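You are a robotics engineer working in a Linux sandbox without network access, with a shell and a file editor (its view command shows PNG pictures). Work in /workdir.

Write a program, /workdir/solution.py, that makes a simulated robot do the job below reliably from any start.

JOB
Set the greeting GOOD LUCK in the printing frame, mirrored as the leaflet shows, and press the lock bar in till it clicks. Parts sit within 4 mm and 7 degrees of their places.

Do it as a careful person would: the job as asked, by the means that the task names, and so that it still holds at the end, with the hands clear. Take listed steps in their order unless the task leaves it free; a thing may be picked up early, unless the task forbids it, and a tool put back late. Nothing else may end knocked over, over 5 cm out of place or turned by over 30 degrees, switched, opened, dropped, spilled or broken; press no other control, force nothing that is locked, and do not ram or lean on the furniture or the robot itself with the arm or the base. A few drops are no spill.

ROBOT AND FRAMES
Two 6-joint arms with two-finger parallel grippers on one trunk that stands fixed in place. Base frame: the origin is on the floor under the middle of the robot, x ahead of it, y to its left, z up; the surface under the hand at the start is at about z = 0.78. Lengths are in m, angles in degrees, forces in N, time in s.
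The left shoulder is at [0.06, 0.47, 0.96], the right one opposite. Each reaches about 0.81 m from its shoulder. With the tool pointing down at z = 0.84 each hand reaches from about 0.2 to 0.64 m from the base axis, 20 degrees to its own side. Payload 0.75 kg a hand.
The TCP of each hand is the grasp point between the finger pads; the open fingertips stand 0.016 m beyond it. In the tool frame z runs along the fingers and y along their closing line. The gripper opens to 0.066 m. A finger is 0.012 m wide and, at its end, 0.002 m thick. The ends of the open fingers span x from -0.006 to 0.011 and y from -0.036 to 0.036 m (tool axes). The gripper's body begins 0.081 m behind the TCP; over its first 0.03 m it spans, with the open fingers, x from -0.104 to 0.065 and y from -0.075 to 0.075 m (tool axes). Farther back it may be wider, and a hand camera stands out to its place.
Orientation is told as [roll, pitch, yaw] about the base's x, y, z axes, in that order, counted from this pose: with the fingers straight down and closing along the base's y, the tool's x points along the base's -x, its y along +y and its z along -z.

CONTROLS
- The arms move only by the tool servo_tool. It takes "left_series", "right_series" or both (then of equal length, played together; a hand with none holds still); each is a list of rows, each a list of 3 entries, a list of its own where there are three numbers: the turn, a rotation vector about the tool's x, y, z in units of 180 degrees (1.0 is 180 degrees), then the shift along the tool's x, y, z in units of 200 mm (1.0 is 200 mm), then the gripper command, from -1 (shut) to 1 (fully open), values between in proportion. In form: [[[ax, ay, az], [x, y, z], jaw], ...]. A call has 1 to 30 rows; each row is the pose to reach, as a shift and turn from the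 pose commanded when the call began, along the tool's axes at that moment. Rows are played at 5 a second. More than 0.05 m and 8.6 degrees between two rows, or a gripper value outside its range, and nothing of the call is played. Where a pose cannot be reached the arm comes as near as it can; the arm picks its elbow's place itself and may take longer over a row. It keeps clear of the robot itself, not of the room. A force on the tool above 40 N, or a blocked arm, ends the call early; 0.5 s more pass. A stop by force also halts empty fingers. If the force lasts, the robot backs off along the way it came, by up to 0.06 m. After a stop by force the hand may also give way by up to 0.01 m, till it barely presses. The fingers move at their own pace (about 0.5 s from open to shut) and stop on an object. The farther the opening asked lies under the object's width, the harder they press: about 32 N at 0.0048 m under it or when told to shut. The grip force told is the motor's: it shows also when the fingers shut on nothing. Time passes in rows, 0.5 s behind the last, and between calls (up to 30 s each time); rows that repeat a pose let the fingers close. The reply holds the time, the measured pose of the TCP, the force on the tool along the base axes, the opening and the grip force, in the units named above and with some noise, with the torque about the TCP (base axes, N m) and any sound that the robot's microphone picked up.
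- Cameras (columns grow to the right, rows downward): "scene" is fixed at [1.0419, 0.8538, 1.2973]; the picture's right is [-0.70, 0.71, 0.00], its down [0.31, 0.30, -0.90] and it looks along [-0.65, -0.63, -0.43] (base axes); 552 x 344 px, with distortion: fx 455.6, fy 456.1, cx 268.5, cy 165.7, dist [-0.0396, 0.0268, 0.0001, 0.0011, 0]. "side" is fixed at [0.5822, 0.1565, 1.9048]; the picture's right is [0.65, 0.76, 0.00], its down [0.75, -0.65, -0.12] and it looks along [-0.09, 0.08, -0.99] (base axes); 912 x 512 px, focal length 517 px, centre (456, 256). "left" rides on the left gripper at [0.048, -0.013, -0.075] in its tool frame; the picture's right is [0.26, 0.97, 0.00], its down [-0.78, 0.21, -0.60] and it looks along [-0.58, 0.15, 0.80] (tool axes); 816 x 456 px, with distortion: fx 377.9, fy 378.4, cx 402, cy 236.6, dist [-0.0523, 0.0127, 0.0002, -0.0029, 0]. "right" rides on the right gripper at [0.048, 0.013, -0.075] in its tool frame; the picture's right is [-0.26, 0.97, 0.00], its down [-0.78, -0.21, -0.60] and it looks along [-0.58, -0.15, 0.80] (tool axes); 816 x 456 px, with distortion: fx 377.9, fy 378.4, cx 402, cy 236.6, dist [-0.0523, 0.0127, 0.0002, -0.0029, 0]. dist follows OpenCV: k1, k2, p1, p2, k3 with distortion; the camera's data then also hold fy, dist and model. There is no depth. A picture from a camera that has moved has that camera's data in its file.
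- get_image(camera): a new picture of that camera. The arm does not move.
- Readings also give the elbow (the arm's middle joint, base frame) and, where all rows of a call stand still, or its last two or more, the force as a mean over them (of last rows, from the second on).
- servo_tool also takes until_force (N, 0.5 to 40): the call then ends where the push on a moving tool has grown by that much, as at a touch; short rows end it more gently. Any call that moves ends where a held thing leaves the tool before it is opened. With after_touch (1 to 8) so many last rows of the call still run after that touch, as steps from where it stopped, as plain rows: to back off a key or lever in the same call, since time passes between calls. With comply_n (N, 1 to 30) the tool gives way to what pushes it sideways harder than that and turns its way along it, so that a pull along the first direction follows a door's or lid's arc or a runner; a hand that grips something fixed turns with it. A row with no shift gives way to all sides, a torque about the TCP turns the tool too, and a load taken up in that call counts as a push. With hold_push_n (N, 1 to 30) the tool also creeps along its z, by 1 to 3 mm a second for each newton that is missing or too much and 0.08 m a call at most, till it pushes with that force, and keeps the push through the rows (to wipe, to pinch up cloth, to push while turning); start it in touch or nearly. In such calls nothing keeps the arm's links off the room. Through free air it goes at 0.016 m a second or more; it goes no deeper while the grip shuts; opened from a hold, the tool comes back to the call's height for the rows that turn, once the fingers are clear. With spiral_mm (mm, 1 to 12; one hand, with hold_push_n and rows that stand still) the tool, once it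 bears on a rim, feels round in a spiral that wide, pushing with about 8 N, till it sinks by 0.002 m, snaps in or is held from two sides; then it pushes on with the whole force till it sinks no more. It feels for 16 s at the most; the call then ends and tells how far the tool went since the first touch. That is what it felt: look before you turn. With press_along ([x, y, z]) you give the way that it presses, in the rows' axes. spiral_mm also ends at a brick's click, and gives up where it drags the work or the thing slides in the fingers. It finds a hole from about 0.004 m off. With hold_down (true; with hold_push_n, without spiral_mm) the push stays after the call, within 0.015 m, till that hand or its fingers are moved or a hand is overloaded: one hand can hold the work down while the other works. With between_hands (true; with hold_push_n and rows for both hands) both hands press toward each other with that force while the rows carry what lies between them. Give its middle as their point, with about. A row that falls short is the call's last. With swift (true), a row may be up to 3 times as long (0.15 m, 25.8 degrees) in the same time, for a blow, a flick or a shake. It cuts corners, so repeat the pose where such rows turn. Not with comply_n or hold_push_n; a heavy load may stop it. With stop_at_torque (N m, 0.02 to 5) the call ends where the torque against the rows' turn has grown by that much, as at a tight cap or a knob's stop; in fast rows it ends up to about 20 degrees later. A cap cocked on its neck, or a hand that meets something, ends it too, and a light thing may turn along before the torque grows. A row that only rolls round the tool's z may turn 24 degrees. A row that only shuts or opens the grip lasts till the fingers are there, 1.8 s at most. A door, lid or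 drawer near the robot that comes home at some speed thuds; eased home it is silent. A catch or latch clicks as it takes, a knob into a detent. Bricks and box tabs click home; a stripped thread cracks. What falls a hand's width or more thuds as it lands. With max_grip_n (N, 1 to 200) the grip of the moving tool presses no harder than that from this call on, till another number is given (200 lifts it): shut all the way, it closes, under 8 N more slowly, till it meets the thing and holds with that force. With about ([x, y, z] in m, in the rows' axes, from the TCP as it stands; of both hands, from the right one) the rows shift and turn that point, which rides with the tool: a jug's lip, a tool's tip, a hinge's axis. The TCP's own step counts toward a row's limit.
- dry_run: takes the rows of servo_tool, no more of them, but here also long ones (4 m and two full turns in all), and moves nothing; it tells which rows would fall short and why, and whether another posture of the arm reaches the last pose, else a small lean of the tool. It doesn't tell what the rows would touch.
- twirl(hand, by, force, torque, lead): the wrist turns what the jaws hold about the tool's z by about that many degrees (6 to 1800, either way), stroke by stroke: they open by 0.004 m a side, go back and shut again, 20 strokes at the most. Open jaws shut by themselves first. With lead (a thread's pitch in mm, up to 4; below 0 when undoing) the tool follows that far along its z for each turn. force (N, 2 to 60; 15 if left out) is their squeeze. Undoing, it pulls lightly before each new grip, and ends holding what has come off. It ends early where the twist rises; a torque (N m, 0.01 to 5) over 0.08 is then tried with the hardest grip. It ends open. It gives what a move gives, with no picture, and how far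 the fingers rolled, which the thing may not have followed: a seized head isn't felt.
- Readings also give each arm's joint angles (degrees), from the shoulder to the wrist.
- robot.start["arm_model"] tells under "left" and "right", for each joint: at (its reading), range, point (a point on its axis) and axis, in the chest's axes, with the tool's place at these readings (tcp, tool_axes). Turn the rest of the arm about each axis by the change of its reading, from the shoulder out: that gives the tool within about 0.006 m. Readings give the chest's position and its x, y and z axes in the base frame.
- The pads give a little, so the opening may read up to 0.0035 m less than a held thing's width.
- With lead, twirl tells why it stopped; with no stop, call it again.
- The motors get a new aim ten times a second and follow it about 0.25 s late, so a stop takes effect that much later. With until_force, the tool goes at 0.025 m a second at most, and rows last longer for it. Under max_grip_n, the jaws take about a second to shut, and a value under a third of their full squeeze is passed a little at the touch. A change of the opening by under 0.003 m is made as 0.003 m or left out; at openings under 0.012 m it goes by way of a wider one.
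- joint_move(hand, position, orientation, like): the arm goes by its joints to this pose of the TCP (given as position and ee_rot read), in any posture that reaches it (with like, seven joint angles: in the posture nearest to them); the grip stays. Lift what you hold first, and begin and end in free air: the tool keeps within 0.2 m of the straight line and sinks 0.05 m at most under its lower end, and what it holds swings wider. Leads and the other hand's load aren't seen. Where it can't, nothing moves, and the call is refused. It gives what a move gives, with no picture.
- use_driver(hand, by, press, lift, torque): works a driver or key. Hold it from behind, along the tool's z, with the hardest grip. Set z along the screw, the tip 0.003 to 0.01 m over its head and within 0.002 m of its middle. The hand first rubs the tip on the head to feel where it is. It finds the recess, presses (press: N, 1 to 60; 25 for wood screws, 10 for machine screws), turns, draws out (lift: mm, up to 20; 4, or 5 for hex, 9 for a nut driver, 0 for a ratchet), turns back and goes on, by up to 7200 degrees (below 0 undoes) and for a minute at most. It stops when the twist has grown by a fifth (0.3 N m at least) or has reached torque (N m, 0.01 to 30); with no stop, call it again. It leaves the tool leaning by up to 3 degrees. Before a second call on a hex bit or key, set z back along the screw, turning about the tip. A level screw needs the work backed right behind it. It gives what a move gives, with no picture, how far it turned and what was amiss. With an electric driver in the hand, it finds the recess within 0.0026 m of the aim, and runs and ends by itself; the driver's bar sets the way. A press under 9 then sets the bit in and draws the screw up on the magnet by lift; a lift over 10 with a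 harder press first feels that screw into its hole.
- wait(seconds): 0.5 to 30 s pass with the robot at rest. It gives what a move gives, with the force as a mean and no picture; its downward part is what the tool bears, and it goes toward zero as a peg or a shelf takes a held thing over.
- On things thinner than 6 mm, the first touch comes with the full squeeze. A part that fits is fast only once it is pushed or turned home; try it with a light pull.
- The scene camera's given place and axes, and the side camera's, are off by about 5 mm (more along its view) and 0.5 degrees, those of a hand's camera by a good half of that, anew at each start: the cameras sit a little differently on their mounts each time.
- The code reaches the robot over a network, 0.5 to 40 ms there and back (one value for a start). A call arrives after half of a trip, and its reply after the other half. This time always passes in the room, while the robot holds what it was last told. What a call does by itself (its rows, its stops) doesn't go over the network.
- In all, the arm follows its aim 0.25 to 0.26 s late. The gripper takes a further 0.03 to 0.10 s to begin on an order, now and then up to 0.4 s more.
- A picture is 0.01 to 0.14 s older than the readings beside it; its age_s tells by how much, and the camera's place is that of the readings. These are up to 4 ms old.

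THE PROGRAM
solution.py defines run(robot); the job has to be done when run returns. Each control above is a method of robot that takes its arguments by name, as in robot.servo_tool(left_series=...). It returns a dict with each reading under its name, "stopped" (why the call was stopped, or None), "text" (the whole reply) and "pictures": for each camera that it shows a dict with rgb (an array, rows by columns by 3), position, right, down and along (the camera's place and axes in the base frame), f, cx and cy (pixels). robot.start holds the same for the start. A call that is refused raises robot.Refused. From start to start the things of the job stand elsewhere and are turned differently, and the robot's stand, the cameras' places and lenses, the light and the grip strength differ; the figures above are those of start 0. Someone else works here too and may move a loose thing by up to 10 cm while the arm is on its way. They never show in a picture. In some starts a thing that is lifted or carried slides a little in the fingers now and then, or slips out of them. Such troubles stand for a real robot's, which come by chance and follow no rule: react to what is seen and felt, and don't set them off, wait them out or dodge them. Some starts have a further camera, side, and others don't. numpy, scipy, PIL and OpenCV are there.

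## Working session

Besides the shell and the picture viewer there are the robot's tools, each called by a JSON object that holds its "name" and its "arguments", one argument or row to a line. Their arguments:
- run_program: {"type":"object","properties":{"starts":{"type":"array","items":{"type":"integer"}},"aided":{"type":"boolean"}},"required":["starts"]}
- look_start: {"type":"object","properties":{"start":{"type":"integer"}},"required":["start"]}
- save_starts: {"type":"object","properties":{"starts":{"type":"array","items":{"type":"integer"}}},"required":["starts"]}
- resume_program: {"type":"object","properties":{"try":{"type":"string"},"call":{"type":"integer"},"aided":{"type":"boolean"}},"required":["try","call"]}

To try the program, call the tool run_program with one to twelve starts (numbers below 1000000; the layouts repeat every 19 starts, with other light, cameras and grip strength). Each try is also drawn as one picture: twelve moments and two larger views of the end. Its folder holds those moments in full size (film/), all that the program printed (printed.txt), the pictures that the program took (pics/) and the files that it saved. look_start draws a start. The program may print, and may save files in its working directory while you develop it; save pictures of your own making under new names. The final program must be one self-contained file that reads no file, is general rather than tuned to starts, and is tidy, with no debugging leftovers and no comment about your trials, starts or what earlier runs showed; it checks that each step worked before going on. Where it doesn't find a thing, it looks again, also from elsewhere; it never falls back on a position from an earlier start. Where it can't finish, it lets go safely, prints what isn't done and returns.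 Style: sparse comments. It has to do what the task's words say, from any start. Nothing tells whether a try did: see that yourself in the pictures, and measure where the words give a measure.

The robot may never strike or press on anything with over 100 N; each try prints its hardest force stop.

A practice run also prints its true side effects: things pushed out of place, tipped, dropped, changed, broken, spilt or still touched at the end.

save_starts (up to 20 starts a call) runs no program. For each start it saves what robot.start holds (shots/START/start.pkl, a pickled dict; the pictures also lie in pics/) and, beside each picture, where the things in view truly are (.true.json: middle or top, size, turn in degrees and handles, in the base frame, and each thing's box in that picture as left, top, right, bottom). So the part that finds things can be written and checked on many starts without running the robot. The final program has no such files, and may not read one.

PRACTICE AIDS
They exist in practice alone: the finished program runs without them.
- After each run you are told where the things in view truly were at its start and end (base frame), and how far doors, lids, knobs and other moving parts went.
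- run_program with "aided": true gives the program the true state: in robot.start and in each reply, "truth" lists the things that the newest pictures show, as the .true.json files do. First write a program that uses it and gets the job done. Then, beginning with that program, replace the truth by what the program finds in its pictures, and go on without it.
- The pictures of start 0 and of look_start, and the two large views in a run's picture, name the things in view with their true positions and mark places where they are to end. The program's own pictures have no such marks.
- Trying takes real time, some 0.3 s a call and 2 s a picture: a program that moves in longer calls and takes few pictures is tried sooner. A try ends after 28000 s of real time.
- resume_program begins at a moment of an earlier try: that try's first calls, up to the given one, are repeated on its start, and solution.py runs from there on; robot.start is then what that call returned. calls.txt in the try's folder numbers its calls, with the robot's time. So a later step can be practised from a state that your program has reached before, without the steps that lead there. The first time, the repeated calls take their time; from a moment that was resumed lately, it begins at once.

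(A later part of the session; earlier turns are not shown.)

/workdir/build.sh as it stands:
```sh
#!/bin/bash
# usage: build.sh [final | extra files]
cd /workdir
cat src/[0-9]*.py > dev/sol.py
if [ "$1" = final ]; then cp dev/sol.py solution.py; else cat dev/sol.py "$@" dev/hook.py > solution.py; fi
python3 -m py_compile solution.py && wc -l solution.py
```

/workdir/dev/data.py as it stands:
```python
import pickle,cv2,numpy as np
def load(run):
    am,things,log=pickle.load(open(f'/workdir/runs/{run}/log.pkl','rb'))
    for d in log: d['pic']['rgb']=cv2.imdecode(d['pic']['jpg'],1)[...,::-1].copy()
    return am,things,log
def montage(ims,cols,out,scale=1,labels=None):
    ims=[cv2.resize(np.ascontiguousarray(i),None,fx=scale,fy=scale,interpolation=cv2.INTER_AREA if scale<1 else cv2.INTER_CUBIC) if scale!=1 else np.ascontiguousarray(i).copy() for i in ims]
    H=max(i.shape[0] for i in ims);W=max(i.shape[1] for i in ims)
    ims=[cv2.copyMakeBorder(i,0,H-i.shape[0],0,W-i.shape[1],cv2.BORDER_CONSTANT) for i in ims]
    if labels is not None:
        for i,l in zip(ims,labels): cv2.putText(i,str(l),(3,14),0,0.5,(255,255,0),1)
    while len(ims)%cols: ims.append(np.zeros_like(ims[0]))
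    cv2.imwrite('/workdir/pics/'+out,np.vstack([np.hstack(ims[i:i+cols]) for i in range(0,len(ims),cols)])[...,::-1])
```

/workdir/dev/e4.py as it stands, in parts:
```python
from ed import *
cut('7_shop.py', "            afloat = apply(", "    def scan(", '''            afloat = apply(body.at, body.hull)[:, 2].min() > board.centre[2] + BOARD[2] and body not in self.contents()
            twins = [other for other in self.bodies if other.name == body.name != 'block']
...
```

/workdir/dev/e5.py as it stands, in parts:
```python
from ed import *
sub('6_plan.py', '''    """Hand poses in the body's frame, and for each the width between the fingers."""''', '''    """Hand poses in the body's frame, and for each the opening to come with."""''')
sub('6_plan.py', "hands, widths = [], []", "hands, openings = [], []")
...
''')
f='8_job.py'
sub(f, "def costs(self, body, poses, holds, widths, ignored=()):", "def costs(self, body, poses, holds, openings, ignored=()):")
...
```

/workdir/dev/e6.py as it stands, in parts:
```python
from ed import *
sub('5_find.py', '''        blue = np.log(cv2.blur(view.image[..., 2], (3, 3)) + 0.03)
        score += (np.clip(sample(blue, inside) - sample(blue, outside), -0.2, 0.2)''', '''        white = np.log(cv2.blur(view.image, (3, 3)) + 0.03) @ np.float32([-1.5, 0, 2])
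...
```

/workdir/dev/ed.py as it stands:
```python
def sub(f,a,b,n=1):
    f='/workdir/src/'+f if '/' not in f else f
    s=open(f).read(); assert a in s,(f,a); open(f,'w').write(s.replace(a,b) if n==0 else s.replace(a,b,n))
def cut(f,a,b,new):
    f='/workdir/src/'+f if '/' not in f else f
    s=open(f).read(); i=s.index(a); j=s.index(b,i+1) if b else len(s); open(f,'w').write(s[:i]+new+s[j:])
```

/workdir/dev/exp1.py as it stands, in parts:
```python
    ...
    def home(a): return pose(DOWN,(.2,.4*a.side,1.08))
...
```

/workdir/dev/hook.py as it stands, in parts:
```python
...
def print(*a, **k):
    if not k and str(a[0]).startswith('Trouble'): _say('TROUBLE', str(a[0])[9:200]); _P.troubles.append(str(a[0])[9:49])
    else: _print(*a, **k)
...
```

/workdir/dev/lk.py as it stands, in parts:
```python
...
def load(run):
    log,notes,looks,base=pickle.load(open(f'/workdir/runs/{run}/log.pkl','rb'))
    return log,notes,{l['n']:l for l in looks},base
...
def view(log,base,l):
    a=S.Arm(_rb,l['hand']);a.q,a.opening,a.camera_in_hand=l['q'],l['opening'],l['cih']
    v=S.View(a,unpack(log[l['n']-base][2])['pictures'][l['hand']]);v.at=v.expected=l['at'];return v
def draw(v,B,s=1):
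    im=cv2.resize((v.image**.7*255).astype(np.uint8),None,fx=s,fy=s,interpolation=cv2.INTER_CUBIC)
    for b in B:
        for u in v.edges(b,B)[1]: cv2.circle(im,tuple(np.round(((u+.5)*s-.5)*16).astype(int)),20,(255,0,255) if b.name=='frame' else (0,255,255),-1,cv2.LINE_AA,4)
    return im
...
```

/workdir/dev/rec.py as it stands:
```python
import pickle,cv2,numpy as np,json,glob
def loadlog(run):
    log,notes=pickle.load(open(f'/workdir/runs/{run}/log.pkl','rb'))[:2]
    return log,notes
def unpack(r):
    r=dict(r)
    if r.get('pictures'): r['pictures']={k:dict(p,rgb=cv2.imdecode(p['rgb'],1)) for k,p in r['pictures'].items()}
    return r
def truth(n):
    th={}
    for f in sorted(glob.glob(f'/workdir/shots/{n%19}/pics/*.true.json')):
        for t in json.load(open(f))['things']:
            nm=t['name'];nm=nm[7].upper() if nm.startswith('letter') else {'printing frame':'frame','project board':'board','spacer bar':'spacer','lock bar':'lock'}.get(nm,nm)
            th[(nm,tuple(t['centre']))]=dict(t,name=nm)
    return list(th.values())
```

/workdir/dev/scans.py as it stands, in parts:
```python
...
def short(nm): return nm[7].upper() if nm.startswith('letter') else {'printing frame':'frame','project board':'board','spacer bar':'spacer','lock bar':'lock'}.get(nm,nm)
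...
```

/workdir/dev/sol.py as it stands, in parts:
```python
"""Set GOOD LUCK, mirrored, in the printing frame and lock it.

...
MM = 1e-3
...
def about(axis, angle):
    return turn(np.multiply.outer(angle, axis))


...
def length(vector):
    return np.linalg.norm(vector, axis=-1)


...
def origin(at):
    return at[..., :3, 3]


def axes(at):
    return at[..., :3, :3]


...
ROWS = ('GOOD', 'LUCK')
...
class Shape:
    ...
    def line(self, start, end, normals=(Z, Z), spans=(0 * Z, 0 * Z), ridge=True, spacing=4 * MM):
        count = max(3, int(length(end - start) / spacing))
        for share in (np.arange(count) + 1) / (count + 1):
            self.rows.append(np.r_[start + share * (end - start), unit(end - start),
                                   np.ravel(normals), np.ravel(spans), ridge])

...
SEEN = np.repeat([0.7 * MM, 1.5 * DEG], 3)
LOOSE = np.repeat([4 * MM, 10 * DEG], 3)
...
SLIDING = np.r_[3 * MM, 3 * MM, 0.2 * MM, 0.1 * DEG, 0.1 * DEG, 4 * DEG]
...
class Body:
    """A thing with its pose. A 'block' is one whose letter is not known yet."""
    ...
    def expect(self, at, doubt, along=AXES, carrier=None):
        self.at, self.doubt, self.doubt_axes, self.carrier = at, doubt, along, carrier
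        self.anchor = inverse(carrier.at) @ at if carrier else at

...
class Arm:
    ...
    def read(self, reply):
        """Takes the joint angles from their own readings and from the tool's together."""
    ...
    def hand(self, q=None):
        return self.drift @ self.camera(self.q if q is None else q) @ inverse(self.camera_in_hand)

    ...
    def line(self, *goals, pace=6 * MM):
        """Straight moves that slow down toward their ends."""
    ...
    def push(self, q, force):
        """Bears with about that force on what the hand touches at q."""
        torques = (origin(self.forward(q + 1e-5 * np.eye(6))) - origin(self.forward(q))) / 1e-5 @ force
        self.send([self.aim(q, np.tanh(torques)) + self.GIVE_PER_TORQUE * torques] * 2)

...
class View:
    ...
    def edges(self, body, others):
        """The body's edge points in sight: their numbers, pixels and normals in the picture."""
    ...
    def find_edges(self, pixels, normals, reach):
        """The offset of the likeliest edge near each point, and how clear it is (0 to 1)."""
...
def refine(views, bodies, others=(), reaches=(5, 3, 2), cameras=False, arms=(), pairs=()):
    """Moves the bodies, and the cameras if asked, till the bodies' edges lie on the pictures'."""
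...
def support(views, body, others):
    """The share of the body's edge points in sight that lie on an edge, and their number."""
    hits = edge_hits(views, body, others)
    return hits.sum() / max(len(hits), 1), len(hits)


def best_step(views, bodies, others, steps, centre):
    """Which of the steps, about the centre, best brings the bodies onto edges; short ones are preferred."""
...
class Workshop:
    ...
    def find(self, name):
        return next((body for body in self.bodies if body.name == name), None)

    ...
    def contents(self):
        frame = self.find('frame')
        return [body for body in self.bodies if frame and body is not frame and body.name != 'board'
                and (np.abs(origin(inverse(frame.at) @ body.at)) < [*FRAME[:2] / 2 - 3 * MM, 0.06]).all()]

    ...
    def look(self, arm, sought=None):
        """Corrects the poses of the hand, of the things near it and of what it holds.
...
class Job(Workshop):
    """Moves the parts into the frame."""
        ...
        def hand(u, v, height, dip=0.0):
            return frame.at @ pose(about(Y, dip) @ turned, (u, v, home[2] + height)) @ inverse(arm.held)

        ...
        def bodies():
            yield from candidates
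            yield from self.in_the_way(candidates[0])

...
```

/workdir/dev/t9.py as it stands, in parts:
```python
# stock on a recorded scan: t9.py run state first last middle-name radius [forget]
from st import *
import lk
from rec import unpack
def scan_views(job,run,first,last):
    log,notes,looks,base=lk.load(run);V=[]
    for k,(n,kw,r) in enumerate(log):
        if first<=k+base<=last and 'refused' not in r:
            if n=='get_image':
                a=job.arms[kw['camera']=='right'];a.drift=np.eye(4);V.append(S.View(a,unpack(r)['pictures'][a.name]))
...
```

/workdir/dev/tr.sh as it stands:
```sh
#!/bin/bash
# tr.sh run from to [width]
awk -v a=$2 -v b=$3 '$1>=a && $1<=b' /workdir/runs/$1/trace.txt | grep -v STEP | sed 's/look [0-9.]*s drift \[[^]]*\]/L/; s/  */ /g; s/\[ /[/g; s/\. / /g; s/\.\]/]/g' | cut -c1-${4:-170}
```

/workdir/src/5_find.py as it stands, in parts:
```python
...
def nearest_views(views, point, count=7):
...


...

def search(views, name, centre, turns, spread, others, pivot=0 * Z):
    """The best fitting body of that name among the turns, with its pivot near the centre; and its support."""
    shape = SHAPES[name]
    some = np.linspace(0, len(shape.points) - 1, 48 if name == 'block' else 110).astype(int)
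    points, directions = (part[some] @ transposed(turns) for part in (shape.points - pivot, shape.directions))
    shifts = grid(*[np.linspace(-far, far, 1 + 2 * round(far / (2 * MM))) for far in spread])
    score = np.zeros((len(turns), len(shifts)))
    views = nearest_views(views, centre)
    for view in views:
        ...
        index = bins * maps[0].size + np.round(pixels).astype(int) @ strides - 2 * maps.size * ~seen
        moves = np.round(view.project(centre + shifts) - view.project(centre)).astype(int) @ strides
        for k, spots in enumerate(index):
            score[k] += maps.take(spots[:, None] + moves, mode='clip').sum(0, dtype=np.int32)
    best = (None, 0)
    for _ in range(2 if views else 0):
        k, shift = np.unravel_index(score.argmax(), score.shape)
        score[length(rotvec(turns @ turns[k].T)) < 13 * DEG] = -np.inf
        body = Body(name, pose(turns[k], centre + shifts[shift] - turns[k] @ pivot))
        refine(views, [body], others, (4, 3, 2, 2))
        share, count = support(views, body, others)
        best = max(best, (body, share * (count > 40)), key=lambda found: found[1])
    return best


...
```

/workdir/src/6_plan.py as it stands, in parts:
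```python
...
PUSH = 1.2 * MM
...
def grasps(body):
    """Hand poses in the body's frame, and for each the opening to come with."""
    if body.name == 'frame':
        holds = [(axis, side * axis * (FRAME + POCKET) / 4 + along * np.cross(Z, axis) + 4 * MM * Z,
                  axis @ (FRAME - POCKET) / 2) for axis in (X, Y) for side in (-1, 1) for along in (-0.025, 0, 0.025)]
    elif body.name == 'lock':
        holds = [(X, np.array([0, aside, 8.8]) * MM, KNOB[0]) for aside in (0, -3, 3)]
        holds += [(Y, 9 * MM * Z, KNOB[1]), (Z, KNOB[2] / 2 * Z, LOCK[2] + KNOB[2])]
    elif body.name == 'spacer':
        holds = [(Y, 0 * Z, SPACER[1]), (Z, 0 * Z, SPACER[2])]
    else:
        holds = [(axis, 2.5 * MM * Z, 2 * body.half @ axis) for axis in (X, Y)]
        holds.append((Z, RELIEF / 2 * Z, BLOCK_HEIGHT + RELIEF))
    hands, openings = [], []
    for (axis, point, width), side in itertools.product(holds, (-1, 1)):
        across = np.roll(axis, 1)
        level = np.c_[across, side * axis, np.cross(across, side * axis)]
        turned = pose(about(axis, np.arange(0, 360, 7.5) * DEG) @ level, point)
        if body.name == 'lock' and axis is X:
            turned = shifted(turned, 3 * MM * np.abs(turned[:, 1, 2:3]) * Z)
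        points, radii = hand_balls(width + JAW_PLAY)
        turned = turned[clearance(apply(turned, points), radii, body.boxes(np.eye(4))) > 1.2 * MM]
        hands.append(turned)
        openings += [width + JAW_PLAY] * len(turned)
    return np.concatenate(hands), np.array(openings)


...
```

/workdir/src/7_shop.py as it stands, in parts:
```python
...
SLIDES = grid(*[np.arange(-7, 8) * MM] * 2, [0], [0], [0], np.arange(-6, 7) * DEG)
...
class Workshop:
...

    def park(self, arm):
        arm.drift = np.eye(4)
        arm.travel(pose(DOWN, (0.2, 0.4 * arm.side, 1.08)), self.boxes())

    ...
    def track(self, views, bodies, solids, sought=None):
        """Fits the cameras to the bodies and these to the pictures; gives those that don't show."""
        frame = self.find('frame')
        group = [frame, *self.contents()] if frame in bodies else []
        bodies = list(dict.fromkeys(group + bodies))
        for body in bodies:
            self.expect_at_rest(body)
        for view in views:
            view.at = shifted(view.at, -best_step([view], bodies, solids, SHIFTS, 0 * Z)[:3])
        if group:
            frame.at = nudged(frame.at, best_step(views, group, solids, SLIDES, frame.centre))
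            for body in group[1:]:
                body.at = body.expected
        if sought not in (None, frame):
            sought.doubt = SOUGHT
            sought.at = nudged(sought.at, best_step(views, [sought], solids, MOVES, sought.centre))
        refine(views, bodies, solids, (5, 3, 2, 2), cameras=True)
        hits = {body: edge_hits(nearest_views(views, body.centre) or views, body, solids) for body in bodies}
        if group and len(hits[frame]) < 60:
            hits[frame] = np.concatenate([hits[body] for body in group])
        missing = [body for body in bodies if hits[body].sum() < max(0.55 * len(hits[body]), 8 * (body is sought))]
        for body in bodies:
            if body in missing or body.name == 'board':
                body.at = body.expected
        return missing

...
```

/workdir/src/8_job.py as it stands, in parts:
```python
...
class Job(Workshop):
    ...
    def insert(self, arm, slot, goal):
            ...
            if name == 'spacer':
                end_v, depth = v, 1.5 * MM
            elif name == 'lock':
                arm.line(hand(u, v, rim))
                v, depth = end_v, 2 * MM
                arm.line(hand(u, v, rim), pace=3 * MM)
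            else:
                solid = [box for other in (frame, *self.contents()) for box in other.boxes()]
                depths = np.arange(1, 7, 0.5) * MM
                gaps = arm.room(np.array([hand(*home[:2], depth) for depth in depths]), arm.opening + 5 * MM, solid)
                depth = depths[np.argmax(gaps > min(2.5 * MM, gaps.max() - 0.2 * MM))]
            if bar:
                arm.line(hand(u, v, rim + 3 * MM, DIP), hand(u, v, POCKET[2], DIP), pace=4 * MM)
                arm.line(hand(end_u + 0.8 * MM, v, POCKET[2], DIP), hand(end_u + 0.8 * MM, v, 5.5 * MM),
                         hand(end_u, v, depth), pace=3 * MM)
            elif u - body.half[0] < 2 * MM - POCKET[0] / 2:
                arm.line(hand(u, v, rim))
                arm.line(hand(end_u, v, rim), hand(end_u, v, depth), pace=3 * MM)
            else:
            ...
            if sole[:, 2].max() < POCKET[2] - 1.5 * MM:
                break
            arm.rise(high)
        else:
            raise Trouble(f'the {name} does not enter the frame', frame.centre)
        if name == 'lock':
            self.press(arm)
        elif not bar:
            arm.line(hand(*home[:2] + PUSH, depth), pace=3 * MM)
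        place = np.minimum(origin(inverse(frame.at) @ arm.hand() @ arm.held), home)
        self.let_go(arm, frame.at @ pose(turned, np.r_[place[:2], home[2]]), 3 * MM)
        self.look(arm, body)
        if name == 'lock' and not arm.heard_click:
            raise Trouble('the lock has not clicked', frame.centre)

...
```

View /workdir/pics/m.png

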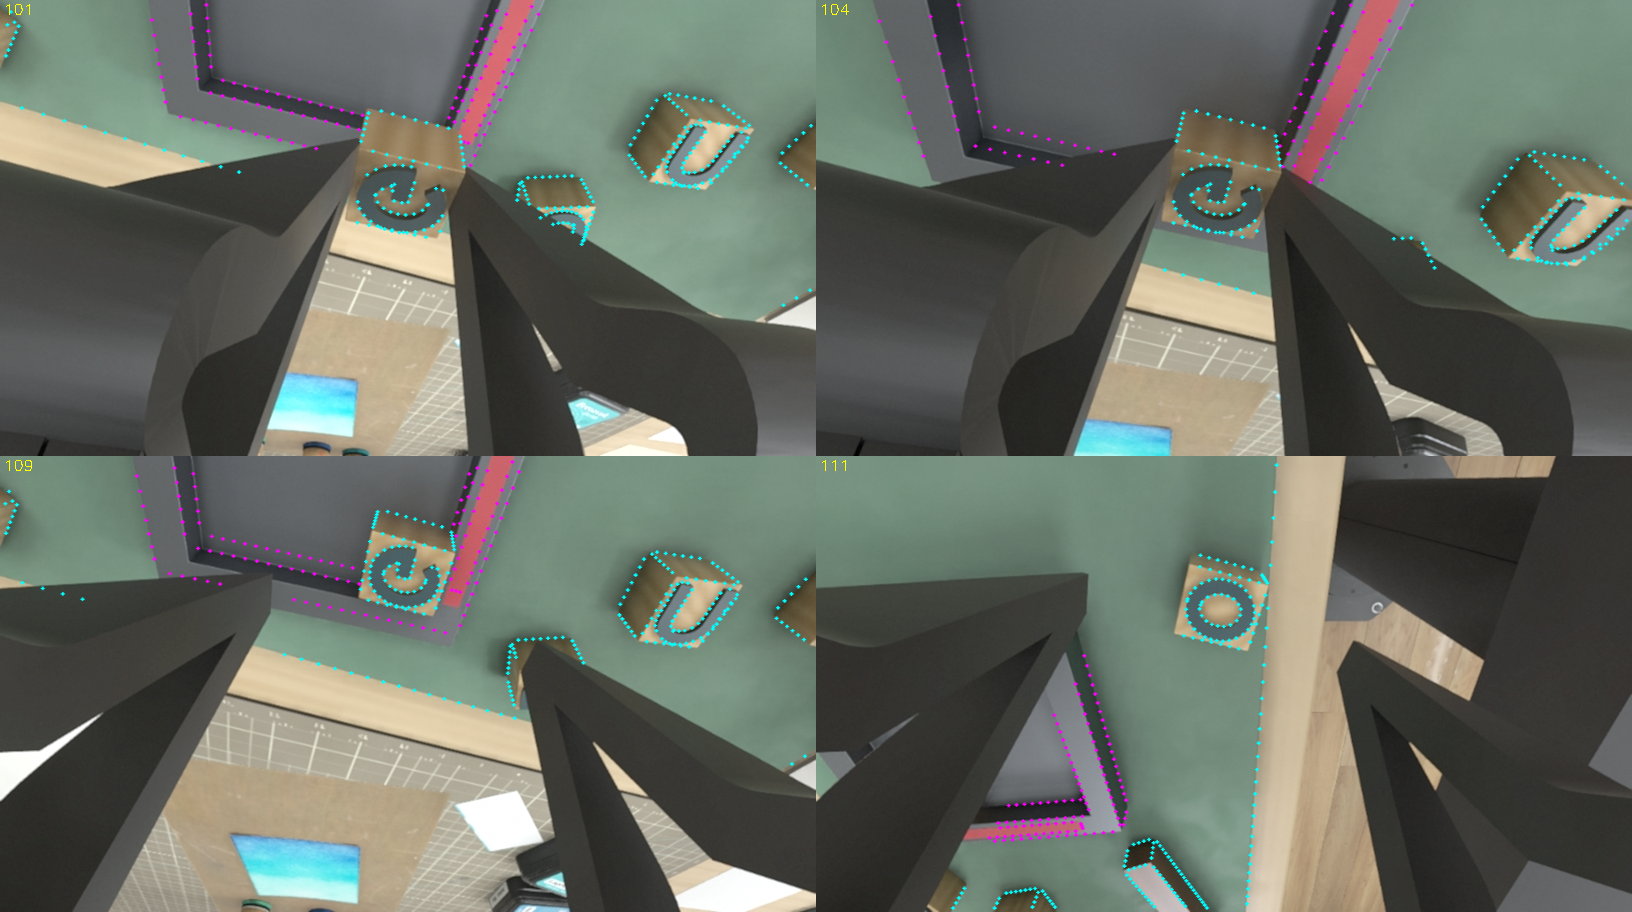

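```bash
cd /workdir/dev; cat lk.py; cat t23.py | head -30
```

```text
# show looks of a run:  lk.py run n1 n2 ...
import sys,pickle,numpy as np,cv2
from rec import unpack
from data import montage
import sol as S
np.set_printoptions(precision=1,suppress=True,linewidth=200)
class R: pass
def load(run):
    log,notes,looks,base=pickle.load(open(f'/workdir/runs/{run}/log.pkl','rb'))
    return log,notes,{l['n']:l for l in looks},base
_rb=R();_rb.start=pickle.load(open('/workdir/shots/0/start.pkl','rb'))
def bodies(w):
    out=[]
    for name,at,st in w: b=S.Body(name,at,S.FIXED if name=='board' else S.SEEN);b.stretch=st;b.elastic=False;out.append(b)
    return out
def view(log,base,l):
    a=S.Arm(_rb,l['hand']);a.q,a.opening,a.camera_in_hand=l['q'],l['opening'],l['cih']
    v=S.View(a,unpack(log[l['n']-base][2])['pictures'][l['hand']]);v.at=v.expected=l['at'];return v
def draw(v,B,s=1):
    im=cv2.resize((v.image**.7*255).astype(np.uint8),None,fx=s,fy=s,interpolation=cv2.INTER_CUBIC)
    for b in B:
        for u in v.edges(b,B)[1]: cv2.circle(im,tuple(np.round(((u+.5)*s-.5)*16).astype(int)),20,(255,0,255) if b.name=='frame' else (0,255,255),-1,cv2.LINE_AA,4)
    return im
if __name__=='__main__':
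    log,notes,looks,base=load(sys.argv[1]);ims=[]
    for n in map(int,sys.argv[2:]):
        l=looks[n];ims.append(draw(view(log,base,l),bodies(l['after']+([l['load']] if l['load'] else []))))
        if l['load'] and 'truth' in log[n-base][2]:
            c=S.origin(l['load'][1]);t=min(log[n-base][2]['truth'],key=lambda t:np.linalg.norm(t['centre']-c));print(n,t['name'],t.get('tilt'),t.get('yaw'),(t['centre']-c)*1000)
    montage(ims,2 if len(ims)<5 else 3,'m.png',1 if len(ims)<5 else .7,sys.argv[2:])
import lk,sol as S,numpy as np,sys
for run in sys.argv[1:]:
    log,notes,looks,base=lk.load(run);out=[]
    for n,l in looks.items():
        if l['sought'] and not l['load']:
            B=lk.bodies(l['after']);b=B[l['sought']]
            if b.name in S.LETTERS:
                v=lk.view(log,base,l);r=S.read_face([v],b,S.AXES,[x for x in B if x is not b])
                if r is None: out.append(f'{n}:{b.name}-');continue
                ok=r[1]==b.name and (r[2][:3,1]@b.at[:3,1])**(1+(b.name=='O'))>.7
                out.append('%.0f'%(r[0]*100) if ok and r[0]>.88 else f"{n}:{b.name}{r[1]}{'' if ok else '!'}{r[0]:.2f}")
    print(run,*out,flush=True)
```

```bash
cd /workdir/dev; cat > t26.py <<'EOF'
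# replay looks: errors of frame and contents against truth
from scans import *
from sol import *
import builtins
def replay(run):
    log,notes,looks,base=lk.load(run);job=S.Job(rb);rows=[];last={}
    for n,l in sorted(looks.items()):
        T=log[n-base][2].get('truth',[]);tf=[t for t in T if t['name']=='printing frame']
        job.bodies=lk.bodies(l['before']);fr=job.find('frame')
        if not tf or not fr: continue
        arm=job.arms[l['hand']=='right'];v=lk.view(log,base,l);v.expected=l['model'];v.at=l['drift0']@l['model']
        arm.camera_in_hand=l['cih'];arm.q=l['q'];arm.opening=l['opening'];arm.camera=lambda q,c=None,m=l['model']:m;arm.drift=l['drift0'];v.arm=arm
        if length(fr.centre-origin(arm.hand()))>.13+length(fr.half): continue
        arm.load=arm.held=None
        if l['load']: arm.load=Body(l['load'][0],l['load'][1]);arm.load.stretch=l['load'][2];arm.load.elastic=False;arm.held=l['held0']
        sought=job.bodies[l['sought']] if l['sought'] and len(l['before'])==len(l['after']) else None
        job.photo=lambda a:v
        def errs():
            t=tf[0];yaw=np.radians(t['yaw']);R=about(Z,yaw);out={'frame':(np.array(t['centre'])-fr.centre)*1000}
            for k,b in enumerate(job.contents()):
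                c=[x for x in T if short(x['name'])==b.name]
                if c and len(v.edges(b,job.bodies+[arm.load]*bool(arm.load))[0])>12:
                    x=min(c,key=lambda x:length(x['centre']-b.centre));e=((np.array(x['centre'])-t['centre'])@R-(b.centre-fr.centre)@axes(fr.at))*1000
                    if length(e[:2])<15: out[b.name+str(k)]=e
            return out
        e0=errs();t0=time.process_time()
        try: job.look(arm,sought);tr=''
        except Trouble as e: tr=str(e)
        rows.append((n,e0,errs(),axes(fr.at),tr,time.process_time()-t0))
    return rows
tot=np.zeros(6)
for run in sys.argv[1:]:
    rows=replay(run);s=[]
    for i,(n,e0,e1,R,tr,dt) in enumerate(rows):
        off=np.median([r[2]['frame'] for r in rows[max(0,i-6):i+7]],0)
        a,b=((e['frame']-off)@R for e in (e0,e1));tot[0]+=1;tot[5]+=dt
        if length(b[:2])>2.8: s.append('%d:F(%.0f,%.0f>%.0f,%.0f)'%(n,*a[:2],*b[:2]));tot[1]+=1;tot[2]+=length(a[:2])<2
        bad=[k for k in e1 if k!='frame' and length(e1[k][:2])>2.8]
        if bad: s.append('%d:%s(%.0f,%.0f)'%(n,'+'.join(k[0] for k in bad),*e1[bad[0]][:2]));tot[3]+=1
        if tr: s.append('%d:T'%n);tot[4]+=1
    print(run[4:],*s,flush=True)
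print('looks,frame bad,newly,content bad,troubles,cpu',tot)
EOF
cat > both.sh <<'EOF'
#!/bin/bash
# both.sh script runs...   (splits the runs over two cores)
export OMP_NUM_THREADS=1; s=$1; shift; a=(); b=(); i=0; for r in "$@"; do if (( i++ % 2 )); then a+=($r); else b+=($r); fi; done
python3 $s "${a[@]}" > o1.txt 2>&1 & python3 $s "${b[@]}" > o2.txt 2>&1; wait; cat o1.txt o2.txt
EOF
chmod +x both.sh; cd ..; ./build.sh; cd dev; ./both.sh t26.py 017_start{38,46,48,52,54,39} 018_start{41,42,43,44,45,47}
```

```text
2153 solution.py
start46 149:T
start52 178:F(0,0>3,-0) 184:F(3,-0>3,-0)
start39 87:F(0,0>-3,0) 354:K(-1,6) 365:K(0,5)
start42 253:L(4,-1) 256:L(4,-1) 261:L(6,-1) 318:L+K(4,0)
start44 104:F(-0,1>4,0) 109:F(4,0>5,0) 109:G(-6,-0) 118:G(-6,-0) 121:G(-0,-7) 125:F(-0,0>-3,0) 125:G(-0,-7) 131:G(-0,-7) 131:T 250:G(-1,7) 259:G(-1,7) 264:G(-1,7) 269:G(-1,7) 271:G(-1,7) 277:G(-1,7) 280:G(-1,7) 285:G(-1,8) 294:G(-1,8) 300:G(-1,8) 319:G(-1,8) 377:K(-0,5) 387:K(1,5)
start47
looks,frame bad,newly,content bad,troubles,cpu [261.    6.    4.   24.    2.  147.4]
start38 84:F(-3,-0>-3,0) 84:G(4,1) 92:G(4,1) 95:F(1,0>-4,-0) 95:G(4,0) 100:G(4,-3) 103:G(4,-3) 110:G(4,-3) 113:G(4,-3) 118:G(4,-3) 133:G(4,-3) 176:T 191:G(3,-2) 197:G(3,-2) 237:G(2,5) 245:G(2,5) 250:G(2,5) 255:G(2,5) 263:G(2,5) 266:G(2,5) 271:G(2,5) 281:G(2,5) 289:G(2,5) 304:C(4,0) 309:G+C(1,5) 312:G(1,5) 328:G(1,5) 334:G(1,5) 340:G(1,5) 350:C(4,0) 357:C(3,0) 367:C(3,-1)
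start48 449:L(-1,3)
start54 93:F(-1,-0>-1,3)
start41
start43 316:L(-1,-5) 343:L(-0,-4) 348:L(-0,-4) 353:L+U(-0,-7)
start45 196:T 290:L(4,-1) 293:L(4,-1) 298:L(4,0) 308:L(4,1) 313:L(4,1) 318:L(5,1) 343:L(5,1) 349:L(5,0) 358:L(5,0)
looks,frame bad,newly,content bad,troubles,cpu [252.    3.    2.   43.    2.  129.3]
```

```bash
cd /workdir/dev; export OMP_NUM_THREADS=1; cat > t27.py <<'EOF'
import lk,sol as S,numpy as np,sys
from data import montage
ims=[];names=[]
for a in sys.argv[1:]:
    run,n=a.split(':');n=int(n);log,notes,looks,base=lk.load(run);l=looks[n]
    ims.append(lk.draw(lk.view(log,base,l),lk.bodies(l['after']+([l['load']] if l['load'] else []))));names.append(a[9:])
montage(ims,3,'m.png',.7,names)
EOF
python3 t27.py 017_start52:178 017_start39:87 018_start44:125 017_start38:84 017_start38:95 018_start43:316 018_start43:353 018_start45:290 018_start42:253; ./tr.sh 017_start38 76 95 150 | grep " L "; ./tr.sh 018_start43 300 316 150 | grep -v grip
```

```text
 79 189 L | held [0.2 0 -0.3 0.1 -0.5 -0 ] s0.91/70 | slot [-3.6 -2.8 1.9 0.2 -0.2 0.5]
 84 196 L | G [-0.2 0.4 0.3 0 0 0.3] s0.99/81 | slot [-3.6 -3 0.4 0 -0 -0 ]
 86 199 L | fr [-3.5 0.7 -0.3] | O [0.2 0.2 0 -0 -0 0.1] s1.00/82
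 92 209 L | frame [-0.6 -0.1 0.1 0 0 0.3] s0.74/129 | held [-0.2 -0.1 -0.1 -0 0 0.1] s0.97/69 | slot [-6.9 0.1 37.3 0.1 0.2 0.1]
 95 213 L | fr [4 0.2 -0.2] | held [0.1 0 -0.2 0 -0.4 0 ] s0.97/70 | slot [-10.2 -2.6 3.7 -0.1 -0.2 0.5]
 300 626 line 14 [-0.3 1.1 -0.4 0 -0.1 -0 ] F [-0 0 2]
 301 628 line 18 [1.6 1 -0.3 0.2 -0.2 -0.3] F [-0 1 2]
 302 629 line 2 [-0.5 0.3 -0.4 -0 -0 -0.1] F [7 10 -2]
 304 632 line 32 [0.1 0.8 -1.3 -0.1 0.3 0.5] F [1 0 -4]
 306 635 L | frame [-0.1 0.2 -0.1 0 -0 -0 ] s0.78/60 | held [-0.2 -0.1 -1 -0.1 0.1 0.5] s0.89/57 | slot [-1.7 -3.4 37.3 0.3 -0 -0.4]
 307 636 line 10 uv [-1 -0.4 -0.5 0.1 -0 -0 ] F [-0 -1 2]
 308 638 line 1 uv [-0.8 -0.7 -1.5 -0.1 -0.2 0.1] F [4 -8 -0]
 309 639 line 2 uv [-0.2 0.2 0.4 0.1 -0 0 ] F [-2 4 -3]
 310 640 line 21 uv [0 0.3 -1.7 -0.1 -0.1 0 ] F [-0 -1 2]
 311 640 L | held [0.3 0.1 -0.5 0.1 -1 0.3] s0.90/58 | slot [-3.2 -3.9 5.1 -0.2 -1.1 -0.4]
 312 643 line 7 uv [-4.6 -1.2 -2.2 -0.2 0 0.3] F [2 -12 3]
 314 645 line 32 uv [1.3 1 -0.8 -0.2 -0 -0 ] F [0 1 -4]
 316 646 L | fr [0.2 7.2 3 ] | L [7.8 2.2 0.1 -0.1 -0 1.8] s0.82/66 | slot [-3.3 -0.9 0.1 -0 -0.1 -1.3]
 316 646 plan 0.9s U left axis 0 lean 30 -> 30 [510.3 161 799.5] -> [366.5 -18.2 799.5] stage
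```

View /workdir/pics/m.png

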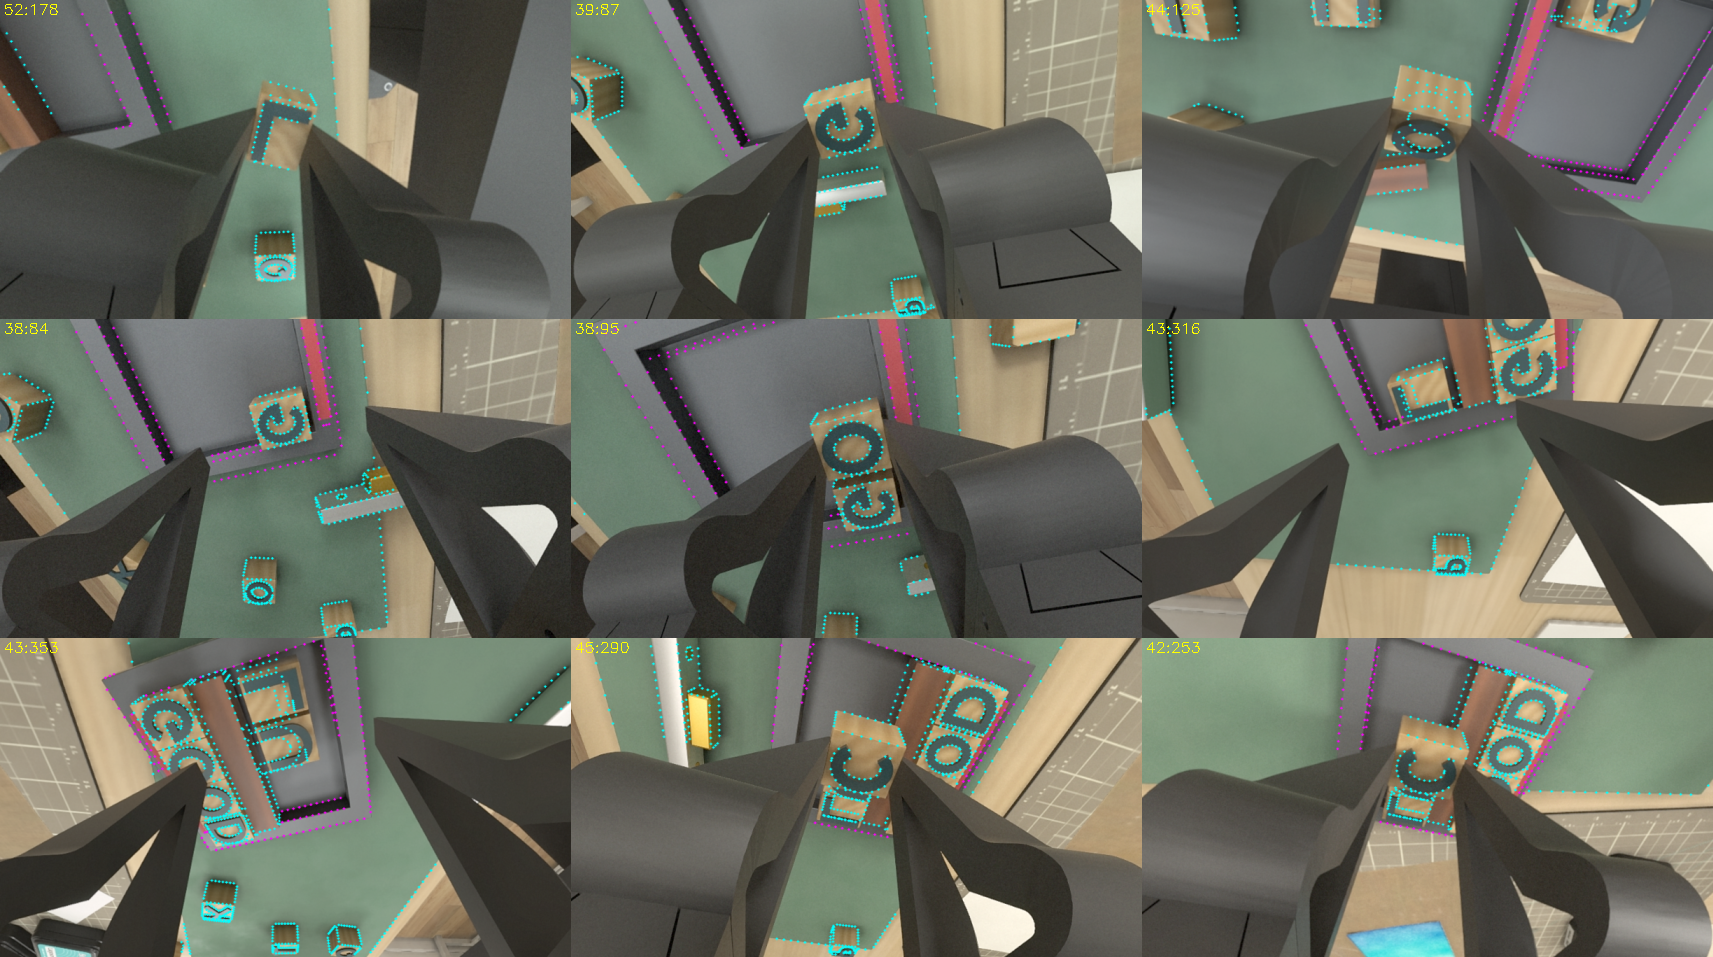

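```bash
cd /workdir/dev; export OMP_NUM_THREADS=1; cat > t28.py <<'EOF'
import lk,sol as S,numpy as np,sys
np.set_printoptions(precision=2,suppress=True,linewidth=200)
log,notes,looks,base=lk.load(sys.argv[1]);D=np.degrees
for t in notes:
    if t['n'] in map(int,sys.argv[2:]):
        print(t['n'],t['hand'],'q0',D(t['q0']),'\n want',D(t['path'][-1]-t['q0']),'got',D(t['q']-t['q0']),'\n cmd0',D(t['cmd0']-t['q0']),'cmd',D(t['cmd']-t['q0']),'way',t['way0'],t['way'])
        r=log[t['n']-base][2];print(' ',r[t['hand']+'_force'],r[t['hand']+'_torque'],len(t['path']))
for n in looks:
    if int(sys.argv[2])-3<=n<=int(sys.argv[-1])+4:
        print(n,[(t['name'][:9],t['centre'],t['yaw']) for t in log[n-base][2]['truth'] if t['name'] in('printing frame','letter l block','letter u block')])
EOF
python3 t28.py 018_start43 310 312 314;  python3 t28.py 018_start43 347 349 351
```

```text
310 right q0 [ 39.61  41.97  66.55  -4.82  71.76 110.32] 
 want [-0.04  1.62  1.27  0.06 -2.84 -0.  ] got [-0.03  1.95  0.99  0.02 -2.73 -0.  ] 
 cmd0 [-0.19 -2.09 -0.83  0.14  0.16 -0.18] cmd [-0.19  1.22  1.21  0.14 -3.01 -0.17] way [-1. -1. -1.  1.  1. -1.] [-1.  1.  1.  1. -1. -1.]
  [-0.7, -0.1, 2.2] [-0.06, 0.12, -0.03] 6
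312 right q0 [ 39.58  43.92  67.54  -4.8   69.03 110.32] 
 want [-1.04  0.17 -0.6   1.07 -0.12 -1.76] got [-0.57  0.57 -0.91  1.18 -0.   -1.63] 
 cmd0 [-0.15 -0.73  0.22  0.12 -0.28 -0.17] cmd [-1.19 -0.23 -1.48  1.15 -0.29 -1.93] way [-1.  1.  1.  1. -1. -1.] [-1.  1. -1.  1. -1. -1.]
  [-10.7, -6.1, 2.6] [-0.08, -0.03, 0.06] 4
314 right q0 [ 38.35  44.57  66.14  -3.52  69.15 108.19] 
 want [-0.   -2.36 -2.03 -0.03  4.39  0.08] got [-0.18 -2.   -2.54  0.    4.77 -0.09] 
 cmd0 [ 0.04 -0.88 -0.07 -0.12 -0.41  0.2 ] cmd [-0.15 -4.47 -2.92  0.06  4.56  0.25] way [-1.  1. -1.  1. -1. -1.] [-1. -1. -1.  1.  1.  1.]
  [0.8, -0.1, -4.0] [0.17, -0.06, -0.01] 5
311 [('printing ', [0.478, -0.109, 0.797], -71.0), ('letter l ', [0.475, -0.145, 0.81], -71.0), ('letter u ', [0.511, 0.159, 0.801], 119.0)]
316 [('printing ', [0.485, -0.107, 0.797], -68.0), ('letter l ', [0.482, -0.143, 0.806], -69.0), ('letter u ', [0.511, 0.159, 0.801], 119.0)]
347 right q0 [ 42.11  45.85  59.39  -3.98  74.51 -70.3 ] 
 want [-0.18  1.52  1.32  0.3  -2.8  -0.06] got [-0.22  1.63  1.38  0.41 -2.94 -0.28] 
 cmd0 [-0.03 -2.14 -0.89  0.16  0.18  0.16] cmd [-0.33  1.1   1.25  0.38 -2.97 -0.23] way [ 1. -1. -1. -1.  1.  1.] [-1.  1.  1.  1. -1. -1.]
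  [-0.8, -1.2, 2.2] [-0.07, -0.01, -0.02] 6
349 right q0 [ 41.89  47.48  60.77  -3.57  71.57 -70.58] 
 want [-0.92  0.44 -1.11  0.05  0.81 -0.55] got [-0.18  0.61 -1.07  0.17  0.93 -0.51] 
 cmd0 [-0.12 -0.53 -0.13 -0.02 -0.03  0.06] cmd [-1.07  0.01 -1.99  0.14  0.98 -0.72] way [-1.  1.  1.  1. -1. -1.] [-1.  1. -1.  1.  1. -1.]
  [-5.1, -2.3, 2.0] [-0.05, 0.06, -0.02] 5
351 right q0 [ 40.75  48.08  59.72  -3.36  72.53 -71.29] 
 want [ 0.   -2.18 -2.21 -0.03  4.39  0.1 ] got [-0.02 -2.4  -1.62  0.01  3.97  0.01] 
 cmd0 [ 0.07 -0.59 -0.94 -0.08  0.03 -0.01] cmd [-0.15 -4.36 -3.1   0.06  4.56  0.27] way [-1.  1. -1.  1.  1. -1.] [-1. -1. -1.  1.  1.  1.]
  [0.5, 0.2, -4.3] [0.03, -0.17, 0.01] 5
348 [('printing ', [0.485, -0.107, 0.797], -68.0), ('letter l ', [0.482, -0.143, 0.806], -69.0), ('letter u ', [0.476, -0.119, 0.811], -67.0)]
353 [('printing ', [0.492, -0.104, 0.797], -67.0), ('letter l ', [0.487, -0.141, 0.806], -69.0), ('letter u ', [0.478, -0.119, 0.806], -67.0)]
```

```bash
cd /workdir/dev; cat > t29.py <<'EOF'
import re,glob,numpy as np
np.set_printoptions(precision=1,suppress=True,linewidth=200)
rows=[]
for f in sorted(glob.glob('/workdir/runs/01[78]*/trace.txt')):
    L=open(f).read().split('\n');name=None
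    for i,l in enumerate(L):
        m=re.search(r'plan \S+ (\w+) (\w+) axis \d lean \d+ -> (\d+).*-> \[([^\]]*)\] SLOT',l)
        if m: name=m[1];p=np.array(m[4].split(),float);reach=np.hypot(p[0]-60,p[1]-(470 if m[2]=='left' else -470));lean=int(m[3])
        if name and len(name)==1 and 'held' in l and 'slot' in l and 'frame' not in l and 'line' in L[i+1] and 'grip' in L[i+2] and 'line' in L[i-1]:
            e=lambda s:np.array(re.search(r'uv \[([^\]]*)\]',s)[1].split(),float)[:3]
            sl=lambda s:np.array(re.search(r'slot \[([^\]]*)\]',s)[1].split(),float)
            if 'slot' not in L[i+5]: continue
            fr=re.search(r'fr \[([^\]]*)\]',L[i+5]);fr=np.array(fr[1].split(),float) if fr else np.zeros(3)
            rows.append((name,f[21:26]+':'+l.split()[0],np.r_[reach,lean,sl(l)[2]-e(L[i-1])[2],e(L[i-1])[2],e(L[i+1]),sl(L[i+5])[[0,1,5]],fr]))
for grp in ('GOD','LUCK'):
    A=np.array([r[2] for r in rows if r[0] in grp]);print(grp,len(A),'reach lean plan dz1 push(uvz) end(u v yaw) fr\n',A.mean(0),'\n',A.std(0))
A=np.array([r[2] for r in rows])
for lo,hi in ((0,480),(480,540),(540,700)):
    B=A[(A[:,0]>lo)&(A[:,0]<=hi)];print(lo,len(B),B.mean(0)[3:7],B.std(0)[3:7])
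for r in rows:
    if np.abs(r[2][7:9]).max()>2.8 or np.abs(r[2][10:12]).max()>3.5: print(*r)
EOF
python3 t29.py
```

```text
GOD 44 reach lean plan dz1 push(uvz) end(u v yaw) fr
 [563.9   8.5   2.2  -0.1  -1.6  -1.6  -0.1  -0.8  -0.6  -0.    0.    0.    0. ] 
 [42.2  7.   1.3  0.9  0.9  0.8  0.7  0.6  0.6  0.4  0.5  0.4  0.1]
LUCK 34 reach lean plan dz1 push(uvz) end(u v yaw) fr
 [549.4   6.4   5.8   0.3  -1.4  -2.2  -0.2  -0.9  -1.4   0.    0.1   0.8  -0.1] 
 [39.9  6.2  1.1  0.9  1.3  0.6  0.9  1.3  1.3  0.5  0.2  2.   0.8]
0 3 [-0.  -1.2 -2.1 -0.2] [0.5 0.4 0.8 0.4]
480 22 [ 0.2 -1.4 -1.9 -0.2] [0.8 0.9 0.6 0.8]
540 53 [ 0.  -1.6 -1.7 -0.1] [1.  1.1 0.8 0.9]
G rt38/:79 [563.6   8.    1.2   0.7  -4.7  -4.1  -0.2  -3.6  -3.   -0.    0.    0.    0. ]
C rt38/:284 [551.9  15.    6.3   0.5  -0.9  -1.8   0.5  -4.2  -0.9  -0.2   0.    0.    0. ]
K rt39/:320 [575.1  15.    7.   -2.   -0.3  -3.   -1.   -0.6  -5.4   0.6   0.6   5.4  -2.6]
K rt42/:274 [465.4  23.    6.4  -0.7  -1.3  -3.2  -0.5  -0.5  -5.4   1.2   0.1   3.7  -1.9]
L rt43/:311 [530.1   1.    6.8  -1.7  -4.6  -1.2  -2.2  -3.3  -0.9  -1.3   0.2   7.2   3. ]
U rt43/:348 [543.8   1.    6.4  -1.3  -6.8  -3.4  -1.8  -6.   -1.4  -0.1   0.3   6.7   0.6]
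K rt44/:335 [571.9   8.    6.5  -0.1  -0.3  -2.6  -1.1  -0.9  -5.2  -0.4   0.9   3.4  -1.9]
```

```bash
cd /workdir/dev; cat > e7.py <<'EOF'
from ed import *
f='7_shop.py'
sub(f, "best_step(views, group, solids, SLIDES, frame.centre))", "best_step(views, [body for body in group if body is frame or body is not sought],\n                                                  solids, SLIDES, frame.centre))")
sub(f, '''        refine(views, bodies, solids, (5, 3, 2, 2), cameras=True)
''', '''        refine(views, bodies, solids, (5, 3, 2, 2), cameras=True)
        for body in bodies:
            if body in (*group, sought) and body.name != 'block':
                self.seek(views, body, [other for other in solids if other is not body])
''')
sub(f, "    def park(self", '''    def seek(self, views, body, others):
        """Moves a poorly fitting body to where it clearly fits better, if there is such a place nearby."""
        share, count = support(nearest_views(views, body.centre), body, others)
        if share < 0.88 and count > 20:
            turns = about(Z, np.arange(-3, 4) * 1.2 * MM / length(body.half)) @ axes(body.at)
            found, better = search(views, body.name, body.centre, turns, [10 * MM, 10 * MM, 0], others, doubt=SLIDING)
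            if better > max(share + 0.1, 0.75):
                body.expect(found.at, SEEN)

    def park(self''')
sub('5_find.py', "others, pivot=0 * Z):", "others, pivot=0 * Z, doubt=LOOSE):")
sub('5_find.py', "centre + shifts[shift] - turns[k] @ pivot))", "centre + shifts[shift] - turns[k] @ pivot), doubt)")
sub('6_plan.py', "[(axis, 2.5 * MM * Z, 2 * body.half @ axis)", "[(axis, (4 if body.name in ROWS[1] else 2.5) * MM * Z, 2 * body.half @ axis)")
sub('8_job.py', "np.arange(1, 7, 0.5) * MM", "np.arange(1, 7.6, 0.5) * MM")
sub('8_job.py', "min(2.5 * MM, gaps.max()", "min(3 * MM, gaps.max()")
sub('8_job.py', '''            arm.line(hand(*home[:2] + PUSH, depth), pace=3 * MM)
''', '''            arm.line(hand(*home[:2] + PUSH, depth + max(depth - sole[:, 2].mean(), 0)), pace=3 * MM)
''')
EOF
python3 e7.py; cd ..; ./build.sh; cd dev; ./both.sh t26.py 017_start{38,46,48,52,54,39} 018_start{41,42,43,44,45,47}
```

```text
2166 solution.py
start46 149:T
start52 178:F(0,0>3,-0) 184:F(3,-0>3,-0)
start39 87:F(0,0>-3,0) 354:K(-1,6)
start42 253:L(4,-1) 318:L(4,0)
start44 104:F(-0,1>4,0) 121:G(-0,-7) 125:F(-0,0>-3,0) 125:G(-0,-7) 131:G(-0,-7) 269:G(-1,7) 280:G(-1,7) 319:G(-1,8) 377:K(-0,5)
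start47
looks,frame bad,newly,content bad,troubles,cpu [261.   5.   4.  10.   1. 202.]
start38 74:F(1,-0>-3,0) 79:F(-3,0>-3,-0) 92:G(4,1) 95:F(0,-0>-4,-0) 95:G(4,0) 176:T 250:G(2,5) 281:G(2,5) 289:G(2,5) 309:G(1,5) 328:G(1,5) 334:G(1,5) 340:G(1,5) 357:C(3,0)
start48 449:L(-1,3)
start54
start41
start43
start45 196:T 313:L(4,1)
looks,frame bad,newly,content bad,troubles,cpu [252.    3.    2.   12.    2.  172.3]
```

```bash
cd /workdir/dev; export OMP_NUM_THREADS=1; cat > t30.py <<'EOF'
import lk,sol as S,numpy as np,sys,cv2
from data import montage
ims=[];names=[]
for a in sys.argv[1:]:
    run,n=a.split(':');n=int(n);log,notes,looks,base=lk.load(run);l=looks[n];v=lk.view(log,base,l)
    for w in ('before','after'):
        B=lk.bodies(l[w]+([l['load']] if l['load'] else []));im=(v.image**.55*255).astype(np.uint8).copy();fr=[b for b in B if b.name=='frame'][0]
        seen,px,nr=v.edges(fr,B);o,c=v.find_edges(px,nr,2);h=np.minimum(3*c,1)*(np.abs(o)<1)
        for p,hh in zip(px,h): cv2.circle(im,tuple(np.round(p*16).astype(int)),18,(0,255,0) if hh>.5 else (255,0,0),-1,cv2.LINE_AA,4)
        ims.append(im[:300,80:620]);names.append(a[9:]+w)
montage(ims,2,'m.png',1.4,names)
EOF
python3 t30.py 017_start38:74 017_start39:87 018_start44:104
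```

```text
(no output)
```

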